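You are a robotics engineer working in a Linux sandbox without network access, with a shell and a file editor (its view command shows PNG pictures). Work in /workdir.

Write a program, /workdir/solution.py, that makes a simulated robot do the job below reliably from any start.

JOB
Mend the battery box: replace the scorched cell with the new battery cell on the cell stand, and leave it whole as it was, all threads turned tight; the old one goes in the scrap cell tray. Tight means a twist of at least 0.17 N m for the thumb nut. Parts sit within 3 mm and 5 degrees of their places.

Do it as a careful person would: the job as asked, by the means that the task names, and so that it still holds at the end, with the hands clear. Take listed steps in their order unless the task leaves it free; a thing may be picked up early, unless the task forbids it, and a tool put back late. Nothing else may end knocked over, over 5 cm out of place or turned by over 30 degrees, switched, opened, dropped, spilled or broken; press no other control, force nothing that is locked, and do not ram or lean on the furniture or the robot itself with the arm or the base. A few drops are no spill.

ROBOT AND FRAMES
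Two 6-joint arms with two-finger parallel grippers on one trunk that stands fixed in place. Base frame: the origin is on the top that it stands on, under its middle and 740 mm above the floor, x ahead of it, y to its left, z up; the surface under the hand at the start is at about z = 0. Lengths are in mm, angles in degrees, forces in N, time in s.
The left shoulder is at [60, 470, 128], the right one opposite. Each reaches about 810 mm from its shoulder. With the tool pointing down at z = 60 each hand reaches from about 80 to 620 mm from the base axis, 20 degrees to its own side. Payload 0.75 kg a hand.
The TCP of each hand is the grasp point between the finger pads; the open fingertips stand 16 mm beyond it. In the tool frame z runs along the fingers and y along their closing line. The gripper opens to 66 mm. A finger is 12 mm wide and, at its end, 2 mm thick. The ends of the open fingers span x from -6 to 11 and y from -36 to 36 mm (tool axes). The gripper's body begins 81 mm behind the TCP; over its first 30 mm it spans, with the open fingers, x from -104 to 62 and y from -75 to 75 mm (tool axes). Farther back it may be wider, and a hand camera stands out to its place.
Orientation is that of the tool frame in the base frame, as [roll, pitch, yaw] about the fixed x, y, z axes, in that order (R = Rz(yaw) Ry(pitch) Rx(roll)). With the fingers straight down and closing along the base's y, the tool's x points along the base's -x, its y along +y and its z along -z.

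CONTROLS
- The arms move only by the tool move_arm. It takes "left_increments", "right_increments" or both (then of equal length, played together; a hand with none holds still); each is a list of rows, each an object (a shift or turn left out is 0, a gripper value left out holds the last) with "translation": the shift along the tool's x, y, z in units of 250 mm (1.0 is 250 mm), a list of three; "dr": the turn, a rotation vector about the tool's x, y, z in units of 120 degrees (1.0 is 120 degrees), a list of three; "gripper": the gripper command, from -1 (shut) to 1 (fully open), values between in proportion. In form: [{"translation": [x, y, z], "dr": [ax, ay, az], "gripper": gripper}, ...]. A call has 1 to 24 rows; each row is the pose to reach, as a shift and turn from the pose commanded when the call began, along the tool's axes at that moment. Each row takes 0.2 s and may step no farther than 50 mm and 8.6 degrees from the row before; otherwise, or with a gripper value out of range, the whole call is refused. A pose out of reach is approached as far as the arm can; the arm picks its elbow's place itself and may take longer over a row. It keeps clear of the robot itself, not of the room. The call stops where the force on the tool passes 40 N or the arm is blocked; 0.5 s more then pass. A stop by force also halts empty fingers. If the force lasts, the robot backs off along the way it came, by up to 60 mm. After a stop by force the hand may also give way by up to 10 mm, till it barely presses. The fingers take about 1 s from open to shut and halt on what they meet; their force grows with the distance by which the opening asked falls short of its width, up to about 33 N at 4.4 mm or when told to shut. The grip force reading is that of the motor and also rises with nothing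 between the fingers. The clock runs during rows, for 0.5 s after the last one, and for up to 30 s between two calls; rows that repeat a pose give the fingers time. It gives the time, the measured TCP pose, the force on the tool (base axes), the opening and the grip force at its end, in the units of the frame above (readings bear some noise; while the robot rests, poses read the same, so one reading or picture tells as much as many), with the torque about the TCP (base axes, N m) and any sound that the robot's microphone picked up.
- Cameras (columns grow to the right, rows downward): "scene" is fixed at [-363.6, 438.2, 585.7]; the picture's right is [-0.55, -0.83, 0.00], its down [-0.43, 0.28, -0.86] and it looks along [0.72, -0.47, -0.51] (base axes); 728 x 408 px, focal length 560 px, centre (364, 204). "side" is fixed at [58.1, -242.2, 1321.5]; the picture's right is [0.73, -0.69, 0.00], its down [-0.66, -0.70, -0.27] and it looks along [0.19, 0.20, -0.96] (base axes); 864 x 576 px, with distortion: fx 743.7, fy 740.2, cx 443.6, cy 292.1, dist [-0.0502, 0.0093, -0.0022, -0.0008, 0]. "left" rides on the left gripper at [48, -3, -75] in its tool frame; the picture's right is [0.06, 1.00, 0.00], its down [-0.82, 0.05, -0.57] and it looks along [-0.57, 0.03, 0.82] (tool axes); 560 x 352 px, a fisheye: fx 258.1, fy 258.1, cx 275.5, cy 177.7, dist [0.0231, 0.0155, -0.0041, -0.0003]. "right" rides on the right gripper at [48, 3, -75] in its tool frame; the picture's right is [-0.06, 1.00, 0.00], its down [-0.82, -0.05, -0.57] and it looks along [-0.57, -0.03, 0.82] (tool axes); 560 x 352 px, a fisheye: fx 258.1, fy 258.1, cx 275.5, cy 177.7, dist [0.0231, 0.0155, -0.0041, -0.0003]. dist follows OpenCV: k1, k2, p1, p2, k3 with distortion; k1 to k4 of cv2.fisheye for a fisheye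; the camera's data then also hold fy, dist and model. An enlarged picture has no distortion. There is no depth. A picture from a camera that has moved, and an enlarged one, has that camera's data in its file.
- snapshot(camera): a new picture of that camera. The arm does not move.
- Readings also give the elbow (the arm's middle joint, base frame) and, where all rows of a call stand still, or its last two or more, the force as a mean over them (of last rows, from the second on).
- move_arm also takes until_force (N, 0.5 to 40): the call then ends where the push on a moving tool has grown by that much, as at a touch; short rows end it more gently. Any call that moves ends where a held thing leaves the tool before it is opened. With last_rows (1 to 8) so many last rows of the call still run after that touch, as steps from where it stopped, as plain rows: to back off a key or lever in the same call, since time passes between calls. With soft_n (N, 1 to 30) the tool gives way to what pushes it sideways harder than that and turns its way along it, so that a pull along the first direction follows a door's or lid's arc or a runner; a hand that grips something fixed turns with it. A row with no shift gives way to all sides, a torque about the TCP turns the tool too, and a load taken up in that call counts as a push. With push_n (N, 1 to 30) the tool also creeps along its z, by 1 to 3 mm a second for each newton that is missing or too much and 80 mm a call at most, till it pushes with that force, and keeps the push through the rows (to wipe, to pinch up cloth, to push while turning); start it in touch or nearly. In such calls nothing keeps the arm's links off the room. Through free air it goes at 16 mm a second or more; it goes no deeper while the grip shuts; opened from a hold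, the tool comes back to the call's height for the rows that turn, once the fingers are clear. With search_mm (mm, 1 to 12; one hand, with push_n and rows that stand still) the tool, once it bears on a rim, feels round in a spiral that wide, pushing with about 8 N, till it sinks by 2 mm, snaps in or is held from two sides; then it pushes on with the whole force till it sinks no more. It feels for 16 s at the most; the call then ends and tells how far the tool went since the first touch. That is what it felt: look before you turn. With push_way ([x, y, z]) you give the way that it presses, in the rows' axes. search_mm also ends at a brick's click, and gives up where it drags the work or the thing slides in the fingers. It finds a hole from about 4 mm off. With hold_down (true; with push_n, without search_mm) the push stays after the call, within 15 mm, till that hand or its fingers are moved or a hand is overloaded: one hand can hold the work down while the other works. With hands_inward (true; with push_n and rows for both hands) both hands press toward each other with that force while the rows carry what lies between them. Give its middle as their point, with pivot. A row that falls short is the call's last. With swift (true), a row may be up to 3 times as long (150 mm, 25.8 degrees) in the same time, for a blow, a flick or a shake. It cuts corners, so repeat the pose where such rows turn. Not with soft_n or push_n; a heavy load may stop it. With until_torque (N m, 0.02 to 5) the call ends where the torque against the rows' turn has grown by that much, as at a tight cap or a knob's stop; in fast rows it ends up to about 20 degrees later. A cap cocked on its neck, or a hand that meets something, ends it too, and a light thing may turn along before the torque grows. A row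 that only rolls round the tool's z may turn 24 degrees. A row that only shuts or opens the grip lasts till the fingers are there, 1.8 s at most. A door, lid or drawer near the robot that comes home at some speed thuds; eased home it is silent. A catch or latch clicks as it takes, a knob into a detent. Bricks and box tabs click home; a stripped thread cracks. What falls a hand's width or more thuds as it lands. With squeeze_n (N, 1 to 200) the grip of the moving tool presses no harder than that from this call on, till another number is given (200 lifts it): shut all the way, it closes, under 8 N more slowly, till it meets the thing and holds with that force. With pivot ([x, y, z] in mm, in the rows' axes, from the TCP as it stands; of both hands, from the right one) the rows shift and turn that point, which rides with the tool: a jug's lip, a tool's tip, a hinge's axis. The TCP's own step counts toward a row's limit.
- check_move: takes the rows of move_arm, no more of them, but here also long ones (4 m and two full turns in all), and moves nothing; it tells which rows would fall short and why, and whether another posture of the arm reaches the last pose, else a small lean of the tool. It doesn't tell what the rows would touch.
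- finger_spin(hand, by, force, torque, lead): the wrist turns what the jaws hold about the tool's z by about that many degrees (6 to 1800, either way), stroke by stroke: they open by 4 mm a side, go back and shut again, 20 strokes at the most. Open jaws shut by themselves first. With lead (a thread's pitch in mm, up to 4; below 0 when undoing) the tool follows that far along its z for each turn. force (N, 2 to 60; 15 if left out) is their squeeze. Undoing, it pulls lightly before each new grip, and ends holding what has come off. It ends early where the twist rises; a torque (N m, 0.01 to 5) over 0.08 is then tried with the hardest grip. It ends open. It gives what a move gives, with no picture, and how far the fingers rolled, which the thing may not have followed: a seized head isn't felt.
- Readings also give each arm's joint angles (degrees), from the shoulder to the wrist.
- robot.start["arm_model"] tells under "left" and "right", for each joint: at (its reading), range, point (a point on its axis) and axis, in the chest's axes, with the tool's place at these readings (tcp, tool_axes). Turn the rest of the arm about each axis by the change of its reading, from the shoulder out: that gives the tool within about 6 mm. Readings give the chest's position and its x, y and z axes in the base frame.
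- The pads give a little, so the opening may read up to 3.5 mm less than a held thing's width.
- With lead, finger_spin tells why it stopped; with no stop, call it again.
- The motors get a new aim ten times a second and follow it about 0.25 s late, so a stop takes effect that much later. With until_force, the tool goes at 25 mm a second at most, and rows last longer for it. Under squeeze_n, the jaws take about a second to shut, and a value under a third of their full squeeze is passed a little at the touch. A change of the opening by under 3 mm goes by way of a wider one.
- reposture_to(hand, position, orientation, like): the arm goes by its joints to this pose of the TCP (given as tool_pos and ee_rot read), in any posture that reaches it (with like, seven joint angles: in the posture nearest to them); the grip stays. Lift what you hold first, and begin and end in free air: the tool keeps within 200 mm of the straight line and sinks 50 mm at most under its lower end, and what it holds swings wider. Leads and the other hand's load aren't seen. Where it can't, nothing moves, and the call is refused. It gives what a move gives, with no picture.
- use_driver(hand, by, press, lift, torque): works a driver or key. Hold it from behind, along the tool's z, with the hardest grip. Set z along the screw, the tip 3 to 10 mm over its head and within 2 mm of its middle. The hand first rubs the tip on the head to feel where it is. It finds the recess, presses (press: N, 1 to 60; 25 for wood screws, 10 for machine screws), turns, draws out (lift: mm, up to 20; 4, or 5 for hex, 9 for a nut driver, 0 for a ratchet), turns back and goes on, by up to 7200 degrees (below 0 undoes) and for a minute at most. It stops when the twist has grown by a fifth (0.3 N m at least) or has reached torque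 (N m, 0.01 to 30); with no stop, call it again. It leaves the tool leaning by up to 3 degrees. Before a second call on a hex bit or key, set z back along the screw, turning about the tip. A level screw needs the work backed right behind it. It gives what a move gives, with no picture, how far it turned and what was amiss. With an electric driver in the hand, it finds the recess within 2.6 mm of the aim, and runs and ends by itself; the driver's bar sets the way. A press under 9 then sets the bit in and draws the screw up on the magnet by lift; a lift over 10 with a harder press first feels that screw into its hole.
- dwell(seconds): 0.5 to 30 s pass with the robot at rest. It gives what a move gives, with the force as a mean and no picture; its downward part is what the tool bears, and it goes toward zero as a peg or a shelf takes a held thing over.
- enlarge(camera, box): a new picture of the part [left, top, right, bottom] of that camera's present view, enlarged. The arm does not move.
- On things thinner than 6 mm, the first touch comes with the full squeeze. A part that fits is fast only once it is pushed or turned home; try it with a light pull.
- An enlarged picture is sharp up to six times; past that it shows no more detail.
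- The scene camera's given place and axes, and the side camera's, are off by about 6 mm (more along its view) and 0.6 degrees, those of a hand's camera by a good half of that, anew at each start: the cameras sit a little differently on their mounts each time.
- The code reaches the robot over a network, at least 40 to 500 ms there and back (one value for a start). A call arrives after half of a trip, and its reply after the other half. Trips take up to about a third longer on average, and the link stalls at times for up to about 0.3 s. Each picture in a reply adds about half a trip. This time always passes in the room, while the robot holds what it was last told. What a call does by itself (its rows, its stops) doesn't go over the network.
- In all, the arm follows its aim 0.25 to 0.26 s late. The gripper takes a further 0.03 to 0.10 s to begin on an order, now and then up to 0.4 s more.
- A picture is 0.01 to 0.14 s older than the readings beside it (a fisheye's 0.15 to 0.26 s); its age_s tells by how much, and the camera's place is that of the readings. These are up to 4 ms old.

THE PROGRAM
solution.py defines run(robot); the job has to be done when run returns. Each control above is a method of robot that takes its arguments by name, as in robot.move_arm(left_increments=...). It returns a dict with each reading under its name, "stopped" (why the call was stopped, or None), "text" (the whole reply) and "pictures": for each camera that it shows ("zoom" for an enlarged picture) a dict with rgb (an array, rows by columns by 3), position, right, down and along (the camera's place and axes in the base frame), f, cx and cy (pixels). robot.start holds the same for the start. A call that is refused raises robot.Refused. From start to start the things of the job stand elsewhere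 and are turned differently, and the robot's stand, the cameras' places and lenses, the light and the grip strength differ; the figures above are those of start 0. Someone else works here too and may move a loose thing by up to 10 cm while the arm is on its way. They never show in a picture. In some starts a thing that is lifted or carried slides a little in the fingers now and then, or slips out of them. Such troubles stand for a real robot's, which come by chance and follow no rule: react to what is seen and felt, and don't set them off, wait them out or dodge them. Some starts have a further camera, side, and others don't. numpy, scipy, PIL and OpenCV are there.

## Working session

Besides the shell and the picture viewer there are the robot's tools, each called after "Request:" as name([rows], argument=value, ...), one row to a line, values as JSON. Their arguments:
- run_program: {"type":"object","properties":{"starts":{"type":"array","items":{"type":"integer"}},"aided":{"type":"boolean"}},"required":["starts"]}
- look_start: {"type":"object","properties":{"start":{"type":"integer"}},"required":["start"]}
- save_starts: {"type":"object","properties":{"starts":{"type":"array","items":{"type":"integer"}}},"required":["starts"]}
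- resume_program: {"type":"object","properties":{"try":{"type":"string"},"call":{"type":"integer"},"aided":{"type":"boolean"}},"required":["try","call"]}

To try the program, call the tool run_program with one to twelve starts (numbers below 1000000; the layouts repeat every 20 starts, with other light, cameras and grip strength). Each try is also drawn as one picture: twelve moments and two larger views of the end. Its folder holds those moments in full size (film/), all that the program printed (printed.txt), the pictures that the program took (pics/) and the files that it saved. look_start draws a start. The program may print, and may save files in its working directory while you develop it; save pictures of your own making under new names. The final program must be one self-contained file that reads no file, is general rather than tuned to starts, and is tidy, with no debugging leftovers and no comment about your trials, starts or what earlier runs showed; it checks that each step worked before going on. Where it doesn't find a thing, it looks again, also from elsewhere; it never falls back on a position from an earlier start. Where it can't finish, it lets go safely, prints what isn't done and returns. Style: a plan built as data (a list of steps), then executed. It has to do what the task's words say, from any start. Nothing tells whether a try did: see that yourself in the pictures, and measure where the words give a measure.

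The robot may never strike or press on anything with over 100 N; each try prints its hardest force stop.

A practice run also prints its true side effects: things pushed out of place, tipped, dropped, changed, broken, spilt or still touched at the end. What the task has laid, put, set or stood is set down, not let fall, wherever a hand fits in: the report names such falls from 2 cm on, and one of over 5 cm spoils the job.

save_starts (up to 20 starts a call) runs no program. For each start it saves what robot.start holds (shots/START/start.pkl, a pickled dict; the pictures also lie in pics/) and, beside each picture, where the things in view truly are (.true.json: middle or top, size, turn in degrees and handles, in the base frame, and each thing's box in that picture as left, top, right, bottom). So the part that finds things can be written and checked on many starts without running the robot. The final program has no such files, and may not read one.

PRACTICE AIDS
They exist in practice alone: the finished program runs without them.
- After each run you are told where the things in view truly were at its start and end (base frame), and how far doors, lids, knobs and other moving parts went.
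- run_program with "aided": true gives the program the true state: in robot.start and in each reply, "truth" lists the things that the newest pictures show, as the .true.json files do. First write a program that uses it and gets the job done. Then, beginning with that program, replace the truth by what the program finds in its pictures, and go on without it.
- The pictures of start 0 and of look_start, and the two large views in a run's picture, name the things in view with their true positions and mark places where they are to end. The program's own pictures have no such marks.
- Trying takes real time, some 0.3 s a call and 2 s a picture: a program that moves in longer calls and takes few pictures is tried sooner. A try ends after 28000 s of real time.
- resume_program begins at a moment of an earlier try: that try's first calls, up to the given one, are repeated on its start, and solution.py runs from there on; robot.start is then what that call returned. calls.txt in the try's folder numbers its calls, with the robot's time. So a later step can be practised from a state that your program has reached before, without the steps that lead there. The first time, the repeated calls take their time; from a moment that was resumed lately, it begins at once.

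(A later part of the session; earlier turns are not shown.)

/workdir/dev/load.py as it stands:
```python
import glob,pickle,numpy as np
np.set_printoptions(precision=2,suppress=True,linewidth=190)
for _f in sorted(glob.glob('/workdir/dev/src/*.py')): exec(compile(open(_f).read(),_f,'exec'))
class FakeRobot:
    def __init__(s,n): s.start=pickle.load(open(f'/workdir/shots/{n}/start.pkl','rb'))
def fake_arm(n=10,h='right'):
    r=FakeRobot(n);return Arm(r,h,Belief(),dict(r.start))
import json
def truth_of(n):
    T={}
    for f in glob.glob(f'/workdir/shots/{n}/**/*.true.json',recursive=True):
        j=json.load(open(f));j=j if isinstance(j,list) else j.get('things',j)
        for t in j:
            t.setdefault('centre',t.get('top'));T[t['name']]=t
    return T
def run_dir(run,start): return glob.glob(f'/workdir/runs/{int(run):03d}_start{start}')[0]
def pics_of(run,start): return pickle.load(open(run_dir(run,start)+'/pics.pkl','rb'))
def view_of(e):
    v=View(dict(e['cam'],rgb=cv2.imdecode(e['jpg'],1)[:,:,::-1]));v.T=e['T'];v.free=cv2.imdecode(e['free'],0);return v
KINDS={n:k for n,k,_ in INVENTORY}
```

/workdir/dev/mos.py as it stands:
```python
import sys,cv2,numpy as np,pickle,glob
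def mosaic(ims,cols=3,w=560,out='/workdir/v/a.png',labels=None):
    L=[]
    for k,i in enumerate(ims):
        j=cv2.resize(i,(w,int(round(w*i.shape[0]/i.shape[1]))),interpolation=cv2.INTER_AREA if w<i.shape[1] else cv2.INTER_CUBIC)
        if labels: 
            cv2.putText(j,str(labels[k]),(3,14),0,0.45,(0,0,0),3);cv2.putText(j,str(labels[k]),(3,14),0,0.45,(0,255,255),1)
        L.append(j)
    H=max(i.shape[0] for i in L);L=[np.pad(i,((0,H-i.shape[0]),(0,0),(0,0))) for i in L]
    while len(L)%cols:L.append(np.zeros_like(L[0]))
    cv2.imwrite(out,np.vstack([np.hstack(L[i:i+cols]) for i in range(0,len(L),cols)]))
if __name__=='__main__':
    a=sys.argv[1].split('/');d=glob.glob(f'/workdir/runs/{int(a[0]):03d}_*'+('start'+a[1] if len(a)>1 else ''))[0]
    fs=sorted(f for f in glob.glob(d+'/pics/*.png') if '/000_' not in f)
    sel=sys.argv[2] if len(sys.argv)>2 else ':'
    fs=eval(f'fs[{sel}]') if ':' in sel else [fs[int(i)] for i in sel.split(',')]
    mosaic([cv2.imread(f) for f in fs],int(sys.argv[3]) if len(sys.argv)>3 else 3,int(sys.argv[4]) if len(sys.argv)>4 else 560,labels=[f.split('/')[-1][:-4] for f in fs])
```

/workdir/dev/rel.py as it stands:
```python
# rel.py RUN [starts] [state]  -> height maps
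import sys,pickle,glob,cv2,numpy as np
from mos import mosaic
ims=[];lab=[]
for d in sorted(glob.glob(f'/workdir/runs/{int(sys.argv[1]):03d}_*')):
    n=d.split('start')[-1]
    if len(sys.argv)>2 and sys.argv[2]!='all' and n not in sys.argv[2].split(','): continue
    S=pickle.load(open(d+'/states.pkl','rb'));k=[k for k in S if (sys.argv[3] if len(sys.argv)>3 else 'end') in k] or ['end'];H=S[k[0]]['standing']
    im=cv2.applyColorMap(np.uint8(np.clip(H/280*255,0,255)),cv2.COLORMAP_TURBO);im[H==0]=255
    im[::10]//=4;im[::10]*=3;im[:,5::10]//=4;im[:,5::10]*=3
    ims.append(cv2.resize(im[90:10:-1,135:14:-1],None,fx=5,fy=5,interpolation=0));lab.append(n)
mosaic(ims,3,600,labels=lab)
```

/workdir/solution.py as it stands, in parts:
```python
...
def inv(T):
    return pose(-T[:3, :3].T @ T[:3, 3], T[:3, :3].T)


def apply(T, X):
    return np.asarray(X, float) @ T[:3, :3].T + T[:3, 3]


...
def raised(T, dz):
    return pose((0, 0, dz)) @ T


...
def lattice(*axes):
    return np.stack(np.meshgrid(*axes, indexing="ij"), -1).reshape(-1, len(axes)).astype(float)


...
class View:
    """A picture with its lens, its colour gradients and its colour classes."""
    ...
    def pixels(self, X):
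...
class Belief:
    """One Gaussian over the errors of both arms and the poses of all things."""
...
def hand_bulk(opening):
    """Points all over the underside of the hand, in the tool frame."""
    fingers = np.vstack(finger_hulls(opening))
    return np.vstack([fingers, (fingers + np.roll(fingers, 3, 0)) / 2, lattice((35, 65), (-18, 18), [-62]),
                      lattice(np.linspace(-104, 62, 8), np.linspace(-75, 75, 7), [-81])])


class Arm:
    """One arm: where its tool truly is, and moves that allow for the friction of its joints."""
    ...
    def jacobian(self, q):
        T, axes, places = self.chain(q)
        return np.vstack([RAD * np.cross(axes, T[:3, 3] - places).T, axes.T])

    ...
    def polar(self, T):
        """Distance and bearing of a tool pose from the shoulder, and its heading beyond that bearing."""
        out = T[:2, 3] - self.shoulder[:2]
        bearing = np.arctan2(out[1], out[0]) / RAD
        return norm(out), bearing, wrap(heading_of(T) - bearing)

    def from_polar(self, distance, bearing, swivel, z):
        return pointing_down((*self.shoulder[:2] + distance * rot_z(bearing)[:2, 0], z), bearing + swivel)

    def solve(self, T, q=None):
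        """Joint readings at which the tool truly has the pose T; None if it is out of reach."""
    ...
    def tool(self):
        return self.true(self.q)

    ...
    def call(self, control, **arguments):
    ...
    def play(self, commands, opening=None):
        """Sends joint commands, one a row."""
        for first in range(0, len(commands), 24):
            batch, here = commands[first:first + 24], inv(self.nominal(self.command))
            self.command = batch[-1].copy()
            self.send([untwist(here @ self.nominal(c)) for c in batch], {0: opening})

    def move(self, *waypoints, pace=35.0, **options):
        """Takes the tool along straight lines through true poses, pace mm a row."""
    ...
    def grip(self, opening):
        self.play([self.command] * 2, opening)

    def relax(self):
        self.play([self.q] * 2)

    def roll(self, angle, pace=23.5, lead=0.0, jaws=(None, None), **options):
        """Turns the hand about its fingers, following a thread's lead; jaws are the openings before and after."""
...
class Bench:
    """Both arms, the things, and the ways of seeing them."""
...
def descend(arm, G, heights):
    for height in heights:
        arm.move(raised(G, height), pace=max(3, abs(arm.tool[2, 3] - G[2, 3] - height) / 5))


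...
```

Request:
run_program(starts=[10,8,2,5], aided=true)

```text
start 10: the program ran to its end; ended at 956 s after 595 calls; force stops 0; side effects: none; picture: runs/018_start10/film.png
truly, at the start (base frame, mm): battery cell middle [155.0, -224.0, 33.0], turned 30.0 degrees; battery hood middle [210.0, -40.0, 63.0], turned -90.0 degrees; thumb nut middle [210.0, 26.0, 109.0], turned -90.0 degrees; thumb nut middle [210.0, -106.0, 109.0], turned -90.0 degrees; scrap cell tray top [190.0, 290.0, 3.0], turned -90.0 degrees; battery box leaflet middle [477.0, -81.0, 133.0], turned -92.0 degrees; cell carrier middle [210.0, -40.0, 60.0], turned -90.0 degrees; cell stand middle [150.0, -280.0, 9.0], turned -90.0 degrees; scrap cell tray middle [190.0, 290.0, 15.0], turned -90.0 degrees
truly, at the end (base frame, mm): battery cell middle [210.0, 6.0, 45.0], turned -90.0 degrees; battery cell middle [210.0, -17.0, 45.0], turned -90.0 degrees; battery cell middle [210.0, -40.0, 45.0], turned -90.0 degrees; battery cell middle [143.0, -216.0, 33.0], turned 32.0 degrees; battery cell middle [210.0, -87.0, 45.0], turned -89.0 degrees; cell spacer middle [327.0, -477.0, 6.0], turned -120.0 degrees; protection board middle [-17.0, -208.0, 5.0], turned -90.0 degrees; battery hood middle [285.0, -337.0, 39.0], turned -90.0 degrees; thumb nut middle [71.0, 261.0, 8.0], turned -113.0 degrees; thumb nut middle [44.0, -255.0, 8.0], turned -112.0 degrees; scorched cell middle [190.0, 289.0, 37.0], turned -130.0 degrees; scrap cell tray top [190.0, 290.0, 3.0], turned -90.0 degrees; scrap cell tray middle [190.0, 290.0, 15.0], turned -90.0 degrees; cell stand middle [150.0, -280.0, 9.0], turned -90.0 degrees
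put in the new cell: the new cell is not seen between the fingers
put in the new cell: the new cell is not seen between the fingers
put in the new cell: the new cell is not seen between the fingers
put in the new cell: the new cell is not seen between the fingers
put in the new cell: the new cell is not seen between the fingers
Not done: put in the new cell; put back the spacer; put back the contact bar; put back the board; put back the hood; put on the right thumb nut; tighten the right thumb nut; put on the left thumb nut; tighten the left thumb nut
t 956.2 calls 595 pics 118

start 8: the program ran to its end; ended at 877 s after 495 calls; force stops 0; side effects: none; picture: runs/018_start8/film.png
truly, at the start (base frame, mm): battery cell middle [233.0, -103.0, 33.0], turned 39.0 degrees; battery hood middle [110.0, -40.0, 63.0], turned -90.0 degrees; thumb nut middle [110.0, 26.0, 109.0], turned -90.0 degrees; thumb nut middle [110.0, -106.0, 109.0], turned -90.0 degrees; scrap cell tray top [90.0, 290.0, 3.0], turned -90.0 degrees; battery box leaflet middle [373.0, -171.0, 133.0], turned -92.0 degrees; cell carrier middle [110.0, -40.0, 60.0], turned -90.0 degrees; scrap cell tray middle [90.0, 290.0, 15.0], turned -90.0 degrees
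truly, at the end (base frame, mm): battery cell middle [110.0, 5.0, 45.0], turned -90.0 degrees; battery cell middle [110.0, -18.0, 45.0], turned -90.0 degrees; battery cell middle [110.0, -41.0, 45.0], turned -90.0 degrees; battery cell middle [233.0, -103.0, 33.0], turned 39.0 degrees; battery cell middle [110.0, -87.0, 45.0], turned -90.0 degrees; cell spacer middle [110.0, -41.0, 74.0], turned -90.0 degrees; contact bar middle [-137.0, -177.0, 4.0], turned -150.0 degrees; protection board middle [-139.0, -306.0, 5.0], turned -90.0 degrees; battery hood middle [-19.0, -216.0, 39.0], turned -120.0 degrees; thumb nut middle [-42.0, 260.0, 8.0], turned -7.0 degrees; thumb nut middle [113.0, -236.0, 8.0], turned -174.0 degrees; scorched cell middle [111.0, -64.0, 45.0], turned -90.0 degrees; scrap cell tray top [90.0, 290.0, 3.0], turned -90.0 degrees; scrap cell tray middle [90.0, 290.0, 15.0], turned -90.0 degrees; battery box leaflet middle [373.0, -171.0, 133.0], turned -92.0 degrees; cell stand middle [50.0, -280.0, 9.0], turned -90.0 degrees
truly, parts that move: window handle turns from 0 (shut) to 90 (open) degrees: 0 at the start, 0 to 0 on the way, 0 at the end
take off the contact bar: the bar is not seen where it should be
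take off the contact bar: the bar is nowhere to be seen
take off the contact bar: the bar is nowhere to be seen
take off the contact bar: the bar is nowhere to be seen
take off the contact bar: the bar is nowhere to be seen
Not done: take off the contact bar; take off the spacer; tell which cell is scorched; put the scorched cell in the scrap tray; put in the new cell; put back the spacer; put back the contact bar; put back the board; put back the hood; put on the right thumb nut; tighten the right thumb nut; put on the left thumb nut; tighten the left thumb nut
t 877.3 calls 495 pics 122

start 2: the program ran to its end; ended at 665 s after 395 calls; force stops 0; side effects: bb bar is still touched; bb board is still touched; picture: runs/018_start2/film.png
truly, at the start (base frame, mm): battery cell middle [178.0, -207.0, 33.0], turned -66.0 degrees; battery hood middle [310.0, 10.0, 63.0], turned -90.0 degrees; thumb nut middle [310.0, 76.0, 109.0], turned -90.0 degrees; thumb nut middle [310.0, -56.0, 109.0], turned -90.0 degrees; scrap cell tray top [290.0, 340.0, 3.0], turned -90.0 degrees; battery box leaflet middle [499.0, -125.0, 133.0], turned -84.0 degrees; cell carrier middle [310.0, 10.0, 60.0], turned -90.0 degrees; scrap cell tray middle [290.0, 340.0, 15.0], turned -90.0 degrees; cell stand middle [250.0, -230.0, 9.0], turned -90.0 degrees; steel weight middle [35.0, 210.0, 10.0], turned -92.0 degrees
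truly, at the end (base frame, mm): battery cell middle [309.0, 57.0, 45.0], turned -90.0 degrees; battery cell middle [309.0, 33.0, 45.0], turned -90.0 degrees; battery cell middle [309.0, 10.0, 45.0], turned -90.0 degrees; battery cell middle [178.0, -207.0, 33.0], turned -66.0 degrees; battery cell middle [309.0, -36.0, 45.0], turned -90.0 degrees; cell spacer middle [309.0, 11.0, 74.0], turned -90.0 degrees; contact bar middle [270.0, 459.0, 293.0], turned -5.0 degrees; protection board middle [269.0, 459.0, 302.0], turned -5.0 degrees; battery hood middle [141.0, 197.0, 39.0], turned -61.0 degrees; thumb nut middle [171.0, 286.0, 8.0], turned -74.0 degrees; thumb nut middle [218.0, -304.0, 8.0], turned -23.0 degrees; scorched cell middle [309.0, -13.0, 45.0], turned -90.0 degrees; scrap cell tray top [290.0, 340.0, 3.0], turned -90.0 degrees; scrap cell tray middle [290.0, 340.0, 15.0], turned -90.0 degrees; cell stand middle [250.0, -230.0, 9.0], turned -90.0 degrees
take off the board: the board does not meet the table where it should
take off the board: the board does not meet the table where it should
take off the board: the board does not meet the table where it should
take off the board: the board does not meet the table where it should
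take off the board: the board does not meet the table where it should
set down what is held: the board does not meet the table where it should
set down what is held: the board does not meet the table where it should
set down what is held: the board does not meet the table where it should
set down what is held: the board does not meet the table where it should
set down what is held: the board does not meet the table where it should
Not done: take off the board; take off the contact bar; take off the spacer; tell which cell is scorched; put the scorched cell in the scrap tray; put in the new cell; put back the spacer; put back the contact bar; put back the board; put back the hood; put on the right thumb nut; tighten the right thumb nut; put on the left thumb nut; tighten the left thumb nut
t 665.2 calls 395 pics 77

start 5: the program ran to its end; ended at 1040 s after 585 calls; force stops 0; side effects: none; picture: runs/018_start5/film.png
truly, at the start (base frame, mm): battery cell middle [115.0, -69.0, 33.0], turned -177.0 degrees; battery hood middle [210.0, -90.0, 63.0], turned -90.0 degrees; thumb nut middle [210.0, -24.0, 109.0], turned -90.0 degrees; thumb nut middle [210.0, -156.0, 109.0], turned -90.0 degrees; scrap cell tray top [190.0, 240.0, 3.0], turned -90.0 degrees; battery box leaflet middle [417.0, -230.0, 133.0], turned -110.0 degrees; cell carrier middle [210.0, -90.0, 60.0], turned -90.0 degrees; cell stand middle [150.0, -330.0, 9.0], turned -90.0 degrees; scrap cell tray middle [190.0, 240.0, 15.0], turned -90.0 degrees; steel weight middle [-65.0, 110.0, 10.0], turned -92.0 degrees
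truly, at the end (base frame, mm): battery cell middle [210.0, -44.0, 45.0], turned -90.0 degrees; battery cell middle [210.0, -67.0, 45.0], turned -90.0 degrees; battery cell middle [210.0, -90.0, 45.0], turned -90.0 degrees; battery cell middle [146.0, -253.0, 33.0], turned -175.0 degrees; battery cell middle [210.0, -136.0, 45.0], turned -90.0 degrees; cell spacer middle [378.0, -560.0, 6.0], turned -90.0 degrees; contact bar middle [308.0, -530.0, 4.0], turned 91.0 degrees; battery hood middle [6.0, -202.0, 39.0], turned -120.0 degrees; thumb nut middle [86.0, -260.0, 8.0], turned 14.0 degrees; thumb nut middle [87.0, -202.0, 8.0], turned 14.0 degrees; scrap cell tray top [190.0, 240.0, 3.0], turned -90.0 degrees; cell stand middle [150.0, -330.0, 9.0], turned -90.0 degrees; battery box leaflet middle [431.0, -220.0, 133.0], turned -108.0 degrees; scrap cell tray middle [190.0, 240.0, 15.0], turned -90.0 degrees
put in the new cell: the new cell is not seen between the fingers
put in the new cell: the new cell is not seen between the fingers
put in the new cell: the new cell is not seen between the fingers
put in the new cell: the new cell is not seen between the fingers
put in the new cell: the new cell is not seen between the fingers
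Not done: put in the new cell; put back the spacer; put back the contact bar; put back the board; put back the hood; put on the right thumb nut; tighten the right thumb nut; put on the left thumb nut; tighten the left thumb nut
t 1039.6 calls 585 pics 118
```

```bash
cd /workdir; sed -n '/== take off the right thumb/,/== take off the board/p' runs/018_start10/log.txt | sed -E 's/ +/ /g; s/\[ /[/g' | cut -c1-190; sed -n '/== put in the new cell/,$p' runs/018_start10/log.txt | sed -E 's/ +/ /g; s/\[ /[/g' | cut -c1-190 | head -24
```

```text
 297.4 c164 == take off the right thumb nut cpu 21
 305.0 c166 mv l [269.2 451.7 312. ] h-5 err [0.8 1.5 -6.5] F-7.1 o43.6 top 312 
 305.0 c166 > unscrew right right nut
 305.0 c166 > straddle right right nut
 309.0 c167 mv r [206.8 -129. 162.4] h90 err [2.7 -1. -2.5] F-1.5 o43.9 top 297 
 310.2 c169 p45 r nest fixed ok 0.84/0.84 n379 [-0.3 -0.6 0. -0.1 0. -0. ] at [207. -43. 0.] tilt 0.0 
 310.2 c169 p45 r right nut box ok 0.91/0.89 n206 [-0.5 0.8 -0.5 -0.1 0.1 -0. ] at [206.3 -108.2 100.9] tilt 0.1 TRUE [209. -105. 109.] tilt 0 yaw -90.0 d [0.3 -0.2 -0.5]
 313.5 c170 mv r [206.3 -108.2 152.1] h90 err [0.2 -1.2 -0.1] F-1.5 o43.9 
 315.4 c171 mv r [206.3 -108.2 133.4] h90 err [-0.6 -0.2 1.2] F3.3 o43.9 
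 316.8 c172 mv r [206.3 -108.2 126.4] h90 err [-0.1 -0.4 1.2] F3.8 o43.9 
 318.1 c173 mv r [206.3 -108.2 120.4] h90 err [-0.4 1.2 -0.1] F3.5 o43.9 
 319.4 c175 p46 r nest fixed ok 0.80/0.80 n283 [0.1 0.2 0.1 0. -0. 0.1] at [207. -43. 0.] tilt 0.0 
 319.4 c175 p46 r right nut box ok 0.86/0.85 n225 [0.1 0.3 -0.5 -0.1 -0.1 0. ] at [206.4 -108. 100.6] tilt 0.1 TRUE [209. -105. 109.] tilt 0 yaw -90.0 d [0.4 -0. -0.8]
 323.9 c176 roll 141 q6 117 [206. -108.1 117.8] M0.16 F3.6 o22.5 g32
 327.0 c177 roll -234 q6 -116 [206.2 -108.1 118.5] M-0.15 F3.7 o22.5 g33
 331.3 c178 roll 234 q6 116 [206.4 -108.8 117.8] M0.10 F-1.0 o22.3 g33
 334.4 c179 roll -234 q6 -117 [205.8 -108.8 118.4] M-0.16 F2.0 o22.3 g33
 338.5 c180 roll 234 q6 117 [206.7 -108.8 117.7] M0.08 F2.8 o22.5 g33
 341.6 c181 roll -234 q6 -117 [206.6 -109. 118.2] M-0.12 F-0.5 o22.5 g33
 345.9 c182 roll 234 q6 117 [206.3 -109.5 118.3] M0.06 F0.7 o22.9 g33
 349.0 c183 roll -234 q6 -117 [206.3 -108.9 118.9] M-0.15 F0.9 o22.9 g33
 353.4 c184 roll 234 q6 117 [206.3 -108.9 118.7] M0.06 F0.1 o22.7 g33
 356.5 c185 roll -234 q6 -116 [206.9 -108.9 119.5] M-0.17 F0.2 o22.7 g33
 361.1 c186 roll 234 q6 117 [206.1 -109. 119.1] M0.11 F-0.7 o22.3 g33
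 364.1 c187 roll -234 q6 -116 [207. -109.1 120.2] M-0.14 F-0.5 o22.1 g33
 368.4 c188 roll 234 q6 116 [206.4 -109. 120. ] M0.09 F-0.3 o22.3 g33
 371.6 c189 roll -234 q6 -116 [206.6 -109.2 120.5] M-0.19 F0.9 o22.3 g33
 375.7 c190 roll 234 q6 117 [206.8 -109.6 120.4] M0.14 F1.3 o22.9 g33
 378.8 c191 roll -234 q6 -116 [206.6 -109. 121.2] M-0.18 F0.7 o22.9 g33
 382.9 c192 roll 234 q6 117 [206.5 -109.1 121.1] M0.09 F0.3 o22.9 g33
 386.0 c193 roll -234 q6 -117 [207. -109.1 121.7] M-0.17 F1.0 o22.9 g34
 390.1 c194 roll 234 q6 117 [206.7 -109.2 121.7] M0.09 F0.7 o22.3 g33
 393.2 c195 roll -234 q6 -116 [206.9 -108.9 121.9] M-0.11 F3.3 o22.3 g33
 398.3 c196 roll 234 q6 117 [207. -109.4 122.2] M0.15 F0.3 o22.3 g33
 401.5 c197 roll -234 q6 -117 [206.6 -109.5 122.3] M-0.11 F-0.2 o22.3 g33
 405.6 c198 roll 234 q6 117 [206.8 -109.6 122.8] M0.12 F-0.1 o22.7 g32
 408.7 c199 roll -234 q6 -116 [206.7 -109.4 122.9] M-0.15 F-0.1 o22.7 g33
 412.2 c200 roll 153 q6 36 [207.3 -109.3 122.8] M0.10 F0.2 o22.5 g33
 413.9 c201 roll -60 q6 -24 [207.1 -109.2 122.9] M-0.12 F-0.3 o22.5 g33
 413.9 c201 > take_hold right right nut
 416.2 c203 mv r [207.1 -109.2 126.9] h89 err [-0.1 0.6 0.8] F-5.0 o22.5 
 417.3 c204 mv r [207.1 -109.2 130.9] h89 err [-0.4 -0.1 0.2] F-4.8 o22.5 
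 418.5 c206 p47 r hood box ok 0.94/0.94 n246 [0.6 -0.8 -0.2 0.1 0. -0.1] at [207.1 -43.1 24. ] tilt 0.1 TRUE [211. -41. 63.] tilt 0 yaw -90.0 d [-0.9 0.8 -0.5]
 421.1 c207 mv r [207.1 -109.2 147.9] h89 err [-0.9 -0.5 0. ] F-3.8 o22.5 
 422.2 c209 p48 r right nut hand ok 0.70/0.70 n147 [0.1 -0.6 -0.7 -0.3 0.6 0. ] at [206.3 -110.3 132.2] tilt 0.5 in [0.2 -0.1 16.5] TRUE [210. -108. 140.] tilt 0 yaw -112.0 d [-0.6 0.7 -0.2]
 422.2 c209 > set_down right
 426.2 c210 mv r [39.8 -259.7 46.5] h89 err [3.3 0.8 -0.3] F3.9 o22.5 top 143 
 427.4 c212 p49 r right nut hand ok 0.71/0.71 n147 [-0.1 -0.1 0.2 0.1 0.2 0. ] at [43.5 -259.4 29.8] tilt 0.6 in [0.3 -0. 16.3] TRUE [48. -255. 40.] tilt 1 yaw -112.0 d [-1.6 -1.5 -2.6]
 429.4 c213 mv r [39.8 -259.6 38.3] h89 err [-0.5 -0.8 -1. ] F2.4 o22.5 
 430.7 c214 mv r [39.8 -259.6 31.3] h89 err [-0.3 -0. -0.4] F3.4 o22.5 
 431.8 c215 mv r [39.8 -259.6 25.3] h89 err [0.2 0. 0.6] F3.4 o22.5 
 431.8 c215 > press right
 432.9 c216 mv r [39.8 -259.6 21.3] h89 err [-0.8 0.6 0. ] F3.7 o22.5 T
 434.0 c217 mv r [39.8 -259.6 18.3] h89 err [-0.2 -0.4 0.2] F2.3 o22.5 T
 435.1 c218 mv r [39.8 -259.6 15.3] h89 err [-0.1 0. 0.9] F2.7 o22.5 T
 436.3 c219 mv r [39.8 -259.6 12.3] h89 err [-0.3 0.6 1. ] F6.7 o22.5 T
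 437.4 c220 mv r [39.8 -259.6 9.3] h89 err [-0.3 0.7 3.9] F26.1 o22.5 T
 437.4 c220 > let_go right
 442.3 c223 mv r [38.9 -258.9 47.2] h89 err [-0.2 -0. 2.4] F-5.7 o44.5 
 443.5 c225 p50 r right nut table ok 0.77/0.78 n226 [-0.5 -0.1 -3.3 -0.9 -0.1 -0.1] at [39.2 -256. -0. ] tilt 0.0 TRUE [44. -255. 8.] tilt 0 yaw -112.0 d [-1.8 2. -0.4]
 443.5 c225 == take off the hood cpu 25
 443.5 c225 > draw_out right hood
 443.5 c225 > straddle right hood
 447.9 c226 mv r [207.1 -63.3 147.1] h90 err [-2.2 0.6 -5.8] F-2.5 o60.5 top 147 
 449.1 c228 p51 r nest fixed ok 1.00/1.00 n96 [-0. 0.8 0.9 0.2 -0. 0. ] at [207. -43. 0.] tilt 0.0 
 449.1 c228 p51 r hood box ok 0.94/0.94 n237 [0.6 -0.2 -0.1 -0.1 0. -0.1] at [207.6 -43.4 23.9] tilt 0.1 TRUE [211. -41. 63.] tilt 0 yaw -90.0 d [-0.3 0.6 -0.5]
 452.3 c229 mv r [207.8 -39.9 137.1] h90 err [2.1 -2.2 -0.2] F-1.4 o60.5 
 454.2 c230 mv r [207.8 -39.9 112.9] h90 err [1.2 0.7 -0.6] F2.4 o60.5 
 455.5 c231 mv r [207.8 -39.9 105.9] h90 err [-0.7 0.5 -0.4] F1.3 o60.5 
 456.7 c232 mv r [207.8 -39.9 99.9] h90 err [-0.4 0.7 1.4] F3.4 o60.5 
 457.9 c234 p52 r nest fixed FAIL 0.00/0.00 n0 [0. 0. 0. 0. 0. 0.] at [207. -43. 0.] tilt 0.0 
 457.9 c234 p52 r hood box ok 0.98/0.98 n178 [0.2 1. 0.1 0.1 -0. 0.1] at [207.7 -42.9 23.9] tilt 0.1 TRUE [211. -41. 63.] tilt 0 yaw -90.0 d [-0.2 1. -0.5]
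 457.9 c234 > take_hold right hood
 461.1 c236 mv r [207.9 -40.9 102.6] h90 err [-0. -0.3 -2. ] F-6.2 o39.1 T
 462.7 c237 mv r [207.9 -40.9 109.6] h90 err [0.1 -0.3 -2.5] F-5.1 o39.1 T
 464.2 c238 mv r [207.9 -40.9 116.6] h90 err [0.2 -0.5 -3.2] F-5.5 o39.1 T
 465.7 c239 mv r [207.9 -40.9 123.6] h90 err [-0. -1. -4.] F-5.4 o39.1 T
 468.6 c240 mv r [207.9 -40.9 200.6] h90 err [-1.1 -1.9 -4.4] F-5.1 o39.1 
 469.8 c242 p53 r hood hand ok 0.98/0.98 n155 [0. -1. 0.1 -0.2 0.2 -0. ] at [206.2 -45.9 123.3] tilt 0.7 in [2.8 -0. 74.6] TRUE [209. -44. 162.] tilt 1 yaw -90.0 d [0.6 1.3 -0.2]
 469.8 c242 > set_down right
 474.9 c243 mv r [279.9 -337.1 104.6] h90 err [0.6 3.1 -1.2] F2.3 o39.1 top 201 
 476.1 c245 p54 r hood hand ok 1.00/1.00 n151 [0.1 -0.3 -0. -0. -0.1 0. ] at [280. -335.5 28.6] tilt 1.3 in [3.1 -0.1 74.6] TRUE [286. -333. 69.] tilt 1 yaw -90.0 d [-2.8 -0.4 -1.8]
 477.9 c246 mv r [280. -336.9 96.6] h90 err [-1.5 0.5 -0.6] F2.5 o39.1 
 479.3 c247 mv r [280. -336.9 89.6] h90 err [-0.4 0.5 -0.8] F2.3 o39.1 
 480.4 c248 mv r [280. -336.9 83.6] h90 err [-0.1 0. 0.1] F2.8 o39.1 
 480.4 c248 > press right
 481.5 c249 mv r [280. -336.9 79.6] h90 err [-1. -0.2 0.4] F2.6 o39.1 T
 482.6 c250 mv r [280. -336.9 76.6] h90 err [-1. -0.3 -0.3] F2.5 o39.1 T
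 483.5 c251 mv r [280. -336.9 73.6] h90 err [-1.2 -0.3 0.3] F3.2 o39.1 T
 484.6 c252 mv r [280. -336.9 70.6] h90 err [-1.3 -0.4 2.4] F8.4 o39.1 T
 484.6 c252 > let_go right
 489.7 c255 mv r [278.5 -337.9 112.4] h90 err [-0.4 1. 2.3] F-4.7 o60.1 
 490.9 c257 p55 r hood table ok 1.00/1.00 n210 [-0.2 -0.6 -1.8 -0.1 0.3 0. ] at [280. -340. -0.] tilt 0.0 TRUE [285. -337. 39.] tilt 0 yaw -90.0 d [-2. -0.1 -0.5]
 490.9 c257 == take off the board cpu 27
 758.0 c438 == put in the new cell cpu 44
 762.4 c439 mv l [269.2 451.7 312. ] h-5 err [1.1 0.6 -1.4] F-7.0 o38.0 top 312 
 762.4 c439 > straddle right new cell
 767.6 c440 mv r [142.2 -250. 111. ] h71 err [0.7 -1.8 -1.8] F3.2 o38.0 top 290 
 768.8 c442 p85 r new cell table ok 0.83/0.84 n375 [-0. 2.8 2.1 0.6 -0. 0. ] at [148.7 -231.1 0.1] tilt 0.1 TRUE [155. -224. 33.] tilt 0 yaw 30.0 d [-3.3 -4.1 -0.4]
 772.1 c443 mv r [149.9 -227.8 101.1] h71 err [1.7 0.6 1. ] F-0.9 o38.0 
 774.0 c444 mv r [149.9 -227.8 80.1] h71 err [1. -0.1 0.8] F3.4 o38.0 
 775.4 c445 mv r [149.9 -227.8 73.1] h71 err [0.7 0.4 1.1] F3.4 o38.0 
 776.7 c446 mv r [149.9 -227.8 67.1] h71 err [0.3 -1.1 0.9] F4.2 o38.0 
 777.9 c448 p86 r new cell table ok 0.75/0.76 n374 [0.5 2.5 0.6 0.2 -0.1 0. ] at [149.5 -229.8 0.1] tilt 0.1 TRUE [155. -224. 33.] tilt 0 yaw 30.0 d [-2.5 -2.8 -0.4]
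 780.4 c449 mv r [150.6 -226.6 87.1] h71 err [0.5 -0. 1.3] F-5.8 o38.0 
 781.7 c450 mv r [150.6 -226.6 80.1] h71 err [0.3 -0.1 -1.1] F3.0 o38.0 
 782.8 c451 mv r [150.6 -226.6 73.1] h71 err [0.9 0.6 0.2] F3.8 o38.0 
 784.1 c452 mv r [150.6 -226.6 67.1] h71 err [0. -0.6 -1. ] F3.6 o38.0 
 785.3 c454 p87 r new cell table ok 0.74/0.75 n373 [0. 0.7 0.5 0.1 -0. 0. ] at [149.5 -229.6 0.1] tilt 0.1 TRUE [155. -224. 33.] tilt 0 yaw 30.0 d [-2.5 -2.7 -0.4]
 787.8 c455 mv r [150.6 -226.4 87.1] h71 err [-0.8 -0. 2.2] F-4.8 o38.0 
 789.3 c456 mv r [150.6 -226.4 80.1] h71 err [1.2 -0. -0.7] F3.1 o38.0 
 790.6 c457 mv r [150.6 -226.4 73.1] h71 err [0.2 -0.7 -0.1] F3.2 o38.0 
 791.8 c458 mv r [150.6 -226.4 67.1] h71 err [0.8 1. -0.7] F3.4 o38.0 
 793.0 c460 p88 r new cell table ok 0.76/0.77 n373 [0.1 0.7 0.4 0.1 0. -0. ] at [149.7 -229.4 0.1] tilt 0.1 TRUE [155. -224. 33.] tilt 0 yaw 30.0 d [-2.3 -2.5 -0.4]
 795.4 c461 mv r [150.8 -226.2 87.1] h71 err [-1.2 -0.4 1.7] F-4.1 o38.0 
 796.8 c462 mv r [150.8 -226.2 80.1] h71 err [-0.7 0.4 -0.7] F2.8 o38.0 
 798.1 c463 mv r [150.8 -226.2 73.1] h71 err [0.2 0.5 -1.5] F2.6 o38.0 
 799.2 c464 mv r [150.8 -226.2 67.1] h71 err [0.3 0.8 0.2] F3.6 o38.0 
```

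```bash
cd /workdir; cat > dev/lg.sh <<'E'
#!/bin/bash
# lg.sh RUN START from to [grep]
f=$(ls -d /workdir/runs/$(printf %03d $1)_start$2)/log.txt
sed -n "/$3/,/$4/p" $f | grep -E "${5:-.}" | sed -E 's/ +/ /g; s/\[ /[/g; s/ \]/]/g; s/\. / /g; s/\.\]/]/g; s/-0([] ])/0\1/g; s/^ [0-9.]+ //' | cut -c1-${W:-185}
E
chmod +x dev/lg.sh; dev/lg.sh 18 10 '== put in the new' XXX 'hand FAIL' | head -2; echo; dev/lg.sh 18 8 '== take off the contact' XXX ' bar |search' | head -9; echo; dev/lg.sh 18 2 '== take off the board' set_down; cd dev; python3 rel.py 18 5,8,2
```

```text
c489 p94 r new cell hand FAIL 0.77/0.75 n144 [-0.1 0.1 1.3 0.5 0 0] at [206.6 -66.1 12.9] tilt 0.2 in [4.1 0.1 66.8] TRUE [210 -63 44] tilt 0 yaw 50.0 d [-0.3 -0.3 1.4]
c491 p95 r new cell hand FAIL 0.71/0.72 n109 [0 -0.2 -0.4 -0.5 0 0] at [206.8 -66.1 12.9] tilt 0.2 in [4.1 0.1 66.8] TRUE [210 -63 44] tilt 0 yaw 50.0 d [-0.2 -0.2 1.4]

c296 == take off the contact bar cpu 35
c300 p64 r bar box ok 0.96/0.96 n482 [0.3 -0.8 -0.4 0.2 0.1 0.1] at [108.1 -33.6 79.8] tilt 0.1 TRUE [110 -41 84] tilt 0 yaw -90.0 d [0.3 0.2 -0.2]
c306 p65 r bar box ok 0.92/0.93 n511 [0.1 -0.1 -0.3 0.1 0.1 -0.1] at [108.3 -33.6 79.6] tilt 0.2 TRUE [110 -41 84] tilt 0 yaw -90.0 d [0.5 0.1 -0.4]
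c316 p66 r bar hand ok 0.98/0.97 n479 [0 -1.2 -0.4 0.6 -0.1 0] at [107.6 -35.9 123.3] tilt 0.4 in [4 0 18.5] TRUE [110 -42 128] tilt 0 yaw -90.0 d [-0.2 -1.1 -0.7]
c319 p67 r bar hand ok 0.98/0.98 n485 [0 0.5 0.4 -0.7 0 0] at [-137.9 -168.2 28.5] tilt 0.3 in [3.5 0 18.1] TRUE [-136 -175 32] tilt 0 yaw -150.0 d [0.3 -0.4 0.5]
c330 p68 r bar table FAIL 0.98/0.99 n507 [1.4 0.7 0.2 -0.1 0 0] at [-139.8 -170.1 0] tilt 0.0 TRUE [-137 -177 4] tilt 0 yaw -150.0 d [-0.6 -0.3 0]
c330 TROUBLE the bar is not seen where it should be
c333 search p69 [(0.29, [-136.0, -174.0], -60, 0), (0.2, [-180.0, -194.0], -68, 0), (0.1, [-100.0, -154.0], -60, 0)]
c336 p70 r bar table FAIL 1.00/1.00 n512 [-4.1 -0.3 -0.2 0 0 0.1] at [-135.8 -174.1 0] tilt 0.0 TRUE [-137 -177 4] tilt 0 yaw -150.0 d [3.4 -4.3 0]

c273 == take off the board cpu 30
c273 > draw_out left board
c273 > straddle left board
c274 mv l [310 26.6 144] h-89 err [1.1 0.9 -4.9] F-3.1 o42.1 top 144 
c276 p61 l nest fixed ok 0.61/0.61 n400 [0.4 0.4 0.4 0 -0.1 0] at [310.2 6.6 0] tilt 0.0 
c276 p61 l board box ok 0.76/0.75 n563 [-0.3 -0.5 0 0.1 -0.2 0.4] at [309.9 6.1 88] tilt 0.2 TRUE [309 10 93] tilt 0 yaw -90.0 d [0.7 -0.5 0]
c277 mv l [310 2.6 134] h-89 err [-0.1 -0.1 0.4] F-3.5 o42.1 
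c278 mv l [310 2.6 121] h-89 err [0.2 -0.6 2] F3.3 o42.1 
c279 mv l [310 2.6 114] h-89 err [-0.6 -0.6 2.2] F2.7 o42.1 
c280 mv l [310 2.6 108] h-89 err [-0.4 -0.8 -2.9] F2.5 o42.1 
c282 p62 l nest fixed ok 0.78/0.78 n267 [-0.2 0 0.2 0 0 0] at [310.2 6.6 0] tilt 0.0 
c282 p62 l board box ok 0.73/0.86 n243 [-0.4 0.8 -5.7 0.6 -1.1 0] at [309.6 6.9 82.3] tilt 1.4 TRUE [309 10 93] tilt 0 yaw -90.0 d [0.2 0.3 -5.7]
c283 mv l [309.2 3.2 122.3] h-89 err [0.5 0.1 -2.7] F-3.9 o42.1 
c284 mv l [309.2 3.2 115.3] h-89 err [-0.6 0.7 -0.5] F0.4 o42.1 
c285 mv l [309.2 3.2 108.3] h-89 err [-0.3 -0.9 2.5] F3.8 o42.1 
c286 mv l [309.2 3.2 102.3] h-89 err [-0.8 -0.1 -0.1] F2.6 o42.1 
c288 p63 l nest fixed ok 0.72/0.72 n273 [0.1 0.1 0 0 0 0] at [310.2 6.6 0] tilt 0.0 
c288 p63 l board box ok 0.76/0.94 n364 [-0.3 0.4 0.7 0.7 2.7 -0.5] at [309.3 7.4 83.1] tilt 1.9 TRUE [309 10 93] tilt 0 yaw -90.0 d [0.2 0.7 -4.9]
c289 mv l [309.8 3.4 123] h-89 err [-0.4 0.4 -0.2] F-2.8 o42.1 
c290 mv l [309.8 3.4 116] h-89 err [0.1 -0.2 1] F3.5 o42.1 
c291 mv l [309.8 3.4 109] h-89 err [-0.1 -0.5 -0.3] F1.8 o42.1 
c292 mv l [309.8 3.4 103] h-89 err [-0.1 0.3 -2.8] F0.8 o42.1 
c294 p64 l nest fixed ok 0.58/0.58 n354 [0.1 0 0 0 0 0] at [310.2 6.6 0] tilt 0.0 
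c294 p64 l board box ok 0.87/0.88 n244 [-0.1 -0.2 -0.3 -0.1 -0.5 0] at [309.2 7.3 82.8] tilt 1.5 TRUE [309 10 93] tilt 0 yaw -90.0 d [0 0.6 -5.2]
c295 mv l [309.5 3.4 122.8] h-89 err [0.4 -0.2 -0.5] F-4.4 o42.1 
c296 mv l [309.5 3.4 115.8] h-89 err [0.8 -0.2 -0.4] F1.1 o42.1 
c297 mv l [309.5 3.4 108.8] h-89 err [-0.6 -0.6 1.2] F1.1 o42.1 
c298 mv l [309.5 3.4 102.8] h-89 err [0 -1 0.4] F3.7 o42.1 
c300 p65 l nest fixed ok 0.62/0.62 n367 [0.1 -0.1 0.2 0 0 0] at [310.2 6.6 0] tilt 0.0 
c300 p65 l board box ok 0.87/0.88 n244 [0 -0.2 -0.2 -0.1 -0.3 0] at [309.2 7.2 82.7] tilt 1.3 TRUE [309 10 93] tilt 0 yaw -90.0 d [0 0.5 -5.3]
c300 > take_hold left board
c302 mv l [309.5 3.4 105.9] h-90 err [-0.5 0.8 -1.3] F-5.5 o23.1 T
c303 mv l [309.5 3.4 112.9] h-90 err [0.1 -0.2 1.1] F-4.8 o23.1 T
c304 mv l [309.5 3.4 119.9] h-90 err [-0.3 0.3 -1.7] F-4.4 o23.1 T
c305 mv l [309.5 3.4 126.9] h-90 err [-0.4 0.9 -3] F-4.3 o23.1 T
c306 mv l [309.5 3.4 133.9] h-90 err [-0.7 1.6 -0.4] F-4.7 o23.1 T
c307 mv l [309.5 3.4 139.9] h-90 err [-0.5 0.7 0.7] F-4.5 o23.1 
c309 p66 l board hand ok 0.75/0.75 n516 [0.2 -1.5 3.4 -1.9 0.2 0.4] at [308.9 6.3 124.8] tilt 1.1 in [1.9 0.2 15.9] TRUE [309 10 132] tilt 0 yaw -90.0 d [-0.3 -0.3 -2.2]
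c309 > set_down left
```

View /workdir/v/a.png

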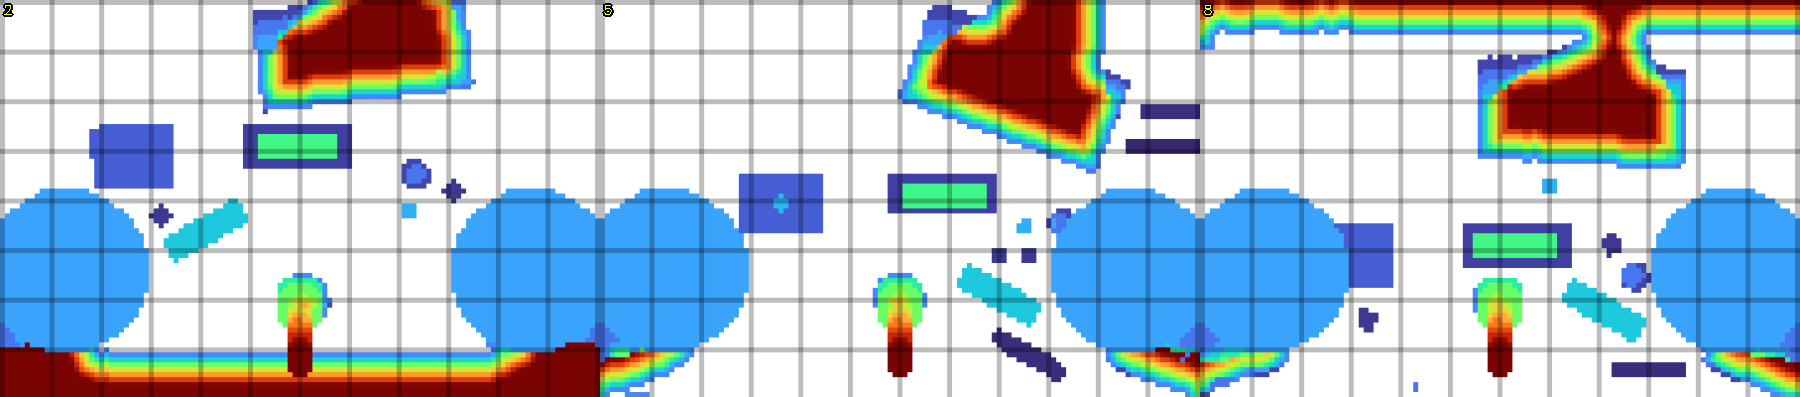

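View /workdir/runs/018_start5/film.png

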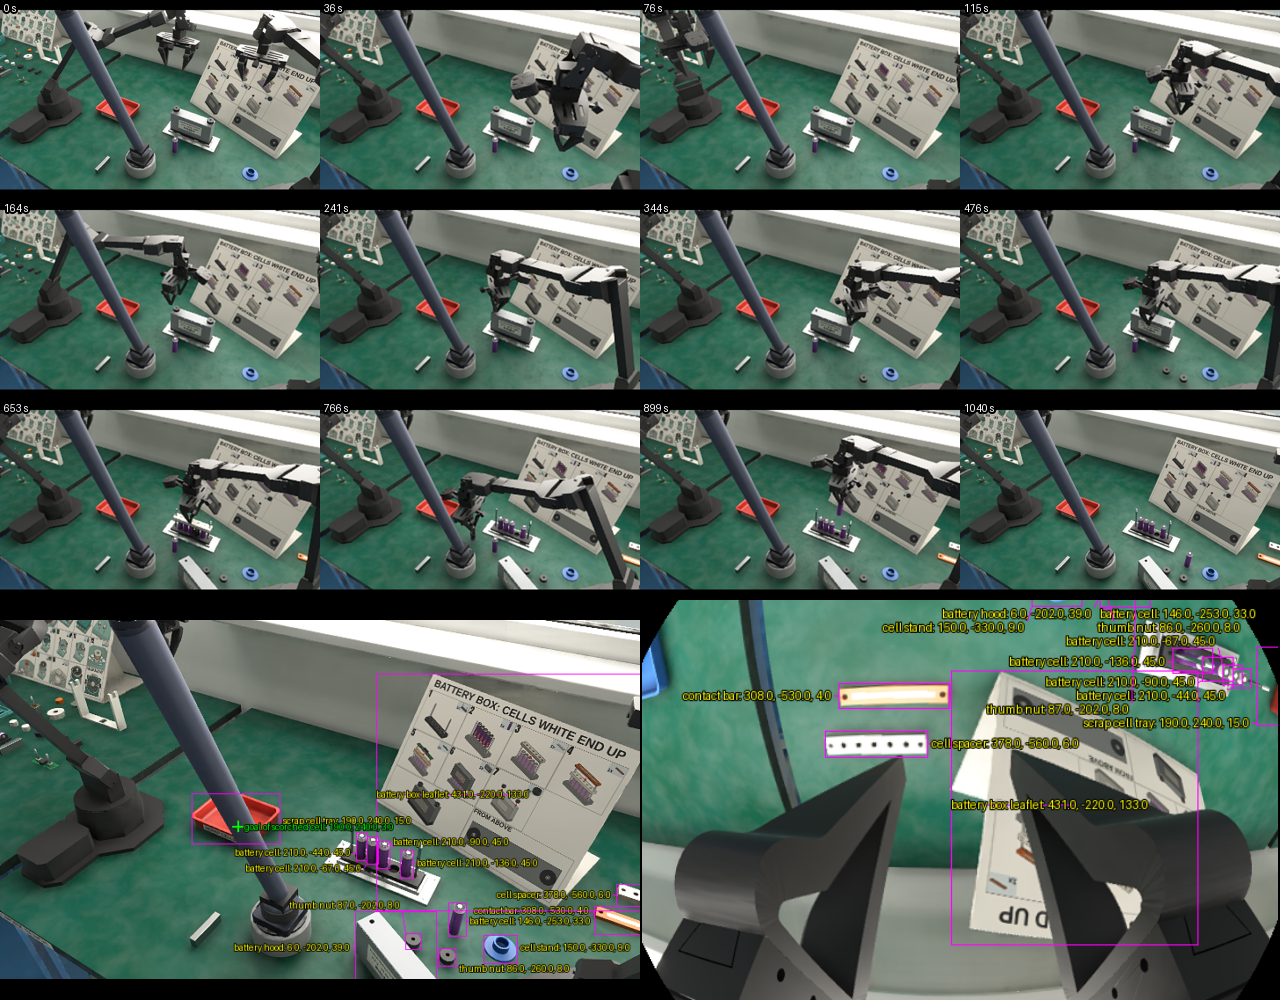

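```bash
cd /workdir/dev; cat > x8.py <<'E'

import pickle
def run(robot):
    b=Bench(robot);a=b.arms[0];L=[]
    def rec(tag): L.append((tag,a.readings['t'],a.command.copy(),a.q.copy(),a.tool[:3,3],a.push))
    a.move(a.from_polar(min(a.polar(a.tool)[0],380),*a.polar(a.tool)[1:],312));a.move(a.home)
    for r in (520,370):
        G=a.from_polar(r,-15,0,170)
        a.move(a.from_polar(r-100,-15,0,250),raised(G,20),opening=44);descend(a,G,(13,6,0));rec('arrive')
        for s in (.5,.5,1,3): a.call('dwell',seconds=s);rec('dwell')
        a.grip(20);rec('grip');a.grip(44);rec('grip');a.roll(60);rec('roll');a.roll(-60);rec('roll')
        descend(a,G,(20,13,6,0));rec('arrive');a.relax();rec('relax');a.call('dwell',seconds=2);rec('dwell')
        a.grip(20);rec('grip');a.grip(44);rec('grip');a.roll(60);rec('roll');a.roll(-60);rec('roll')
        descend(a,G,(20,13,6,0));rec('arrive')
        for i in range(24):
            a.play([a.command+np.linalg.solve(a.jacobian(a.q),[0,0,-.5,0,0,0])]);rec('step')
        for i in range(8): a.play([a.command]);rec('same')
        for i in range(14):
            a.play([a.command+np.linalg.solve(a.jacobian(a.q),[0,0,-2,0,0,0])]*3);rec('step3')
    pickle.dump(L,open('L.pkl','wb'))
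E
cat src/*.py x8.py > ../solution.py
cat > t21.py <<'E'
from load import *
from mos import mosaic
ims=[]
for n,cam,h in((0,'side','right'),(0,'side','left'),(10,'scene','right'),(5,'scene','left'),(3,'scene','left'),(1,'scene','left')):
    r=FakeRobot(n);a=Arm(r,h,Belief(),dict(r.start));v=View(r.start['pictures'][cam]);k=4
    im=cv2.resize(v.rgb[:,:,::-1],None,fx=k,fy=k,interpolation=cv2.INTER_CUBIC);T=inv(v.T)@a.tool
    for P,c in((hand_bulk(66),(0,0,255)),(lattice(range(-160,81,20),[0],range(-200,-99,20)),(0,255,255))):
        for p in v.pixels(apply(T,P)): cv2.circle(im,tuple(np.round((p+.5)*k).astype(int)),3,c,-1)
    u,w=np.round(v.pixels(apply(T,(-20,0,-100)))*k).astype(int);im=np.pad(im,((400,400),(400,400),(0,0)));ims.append(im[w:w+800,u:u+800])
mosaic(ims,3,560)
E
python3 t21.py
```

```text
(no output)
```

Request:
run_program(starts=[2,10], aided=true)

```text
start 2: the program ran to its end; ended at 185 s after 146 calls; force stops 0; side effects: none; picture: runs/019_start2/film.png
truly, at the start (base frame, mm): battery cell middle [178.0, -207.0, 33.0], turned -66.0 degrees; battery hood middle [310.0, 10.0, 63.0], turned -90.0 degrees; thumb nut middle [310.0, 76.0, 109.0], turned -90.0 degrees; thumb nut middle [310.0, -56.0, 109.0], turned -90.0 degrees; scrap cell tray top [290.0, 340.0, 3.0], turned -90.0 degrees; battery box leaflet middle [499.0, -125.0, 133.0], turned -84.0 degrees; cell carrier middle [310.0, 10.0, 60.0], turned -90.0 degrees; scrap cell tray middle [290.0, 340.0, 15.0], turned -90.0 degrees; cell stand middle [250.0, -230.0, 9.0], turned -90.0 degrees; steel weight middle [35.0, 210.0, 10.0], turned -92.0 degrees
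truly, at the end (base frame, mm): battery cell middle [178.0, -207.0, 33.0], turned -66.0 degrees; battery hood middle [310.0, 10.0, 63.0], turned -90.0 degrees; thumb nut middle [310.0, 76.0, 109.0], turned -90.0 degrees; thumb nut middle [310.0, -56.0, 109.0], turned -90.0 degrees; scrap cell tray top [290.0, 340.0, 3.0], turned -90.0 degrees; cell carrier middle [310.0, 10.0, 60.0], turned -90.0 degrees; scrap cell tray middle [290.0, 340.0, 15.0], turned -90.0 degrees; steel weight middle [35.0, 210.0, 10.0], turned -92.0 degrees; battery box leaflet middle [499.0, -125.0, 133.0], turned -84.0 degrees; cell stand middle [250.0, -230.0, 9.0], turned -90.0 degrees

start 10: the program crashed; ended at 8 s after 3 calls; force stops 1, the hardest at 40 N; side effects: none; picture: runs/019_start10/film.png
truly, at the start (base frame, mm): battery cell middle [155.0, -224.0, 33.0], turned 30.0 degrees; battery hood middle [210.0, -40.0, 63.0], turned -90.0 degrees; thumb nut middle [210.0, 26.0, 109.0], turned -90.0 degrees; thumb nut middle [210.0, -106.0, 109.0], turned -90.0 degrees; scrap cell tray top [190.0, 290.0, 3.0], turned -90.0 degrees; battery box leaflet middle [477.0, -81.0, 133.0], turned -92.0 degrees; cell carrier middle [210.0, -40.0, 60.0], turned -90.0 degrees; cell stand middle [150.0, -280.0, 9.0], turned -90.0 degrees; scrap cell tray middle [190.0, 290.0, 15.0], turned -90.0 degrees
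truly, at the end (base frame, mm): battery cell middle [155.0, -224.0, 33.0], turned 30.0 degrees; battery hood middle [210.0, -40.0, 63.0], turned -90.0 degrees; thumb nut middle [210.0, 26.0, 109.0], turned -90.0 degrees; thumb nut middle [210.0, -106.0, 109.0], turned -90.0 degrees; scrap cell tray top [190.0, 290.0, 3.0], turned -90.0 degrees; battery box leaflet middle [477.0, -81.0, 133.0], turned -92.0 degrees; cell carrier middle [210.0, -40.0, 60.0], turned -90.0 degrees; scrap cell tray middle [190.0, 290.0, 15.0], turned -90.0 degrees
Traceback (most recent call last):
  File "solution.py", line 1503, in run
    a.move(a.from_polar(r-100,-15,0,250),raised(G,20),opening=44);descend(a,G,(13,6,0));rec('arrive')
    ~~~~~~^^^^^^^^^^^^^^^^^^^^^^^^^^^^^^^^^^^^^^^^^^^^^^^^^^^^^^^
  File "solution.py", line 689, in move
    self.follow(path, **options)
    ~~~~~~~~~~~^^^^^^^^^^^^^^^^^
  File "solution.py", line 699, in follow
    self.play(commands, opening)
    ~~~~~~~~~^^^^^^^^^^^^^^^^^^^
  File "solution.py", line 676, in play
    self.send([untwist(here @ self.nominal(c)) for c in batch], {0: opening})
    ~~~~~~~~~^^^^^^^^^^^^^^^^^^^^^^^^^^^^^^^^^^^^^^^^^^^^^^^^^^^^^^^^^^^^^^^^
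  File "solution.py", line 668, in send
    raise Trouble(stopped)
<run_path>.Trouble: stopped in row 13 (right hand): the force on the tool passed its limit at 40 N (the readings are from after the stop); the commanded pose is now the measured one
```

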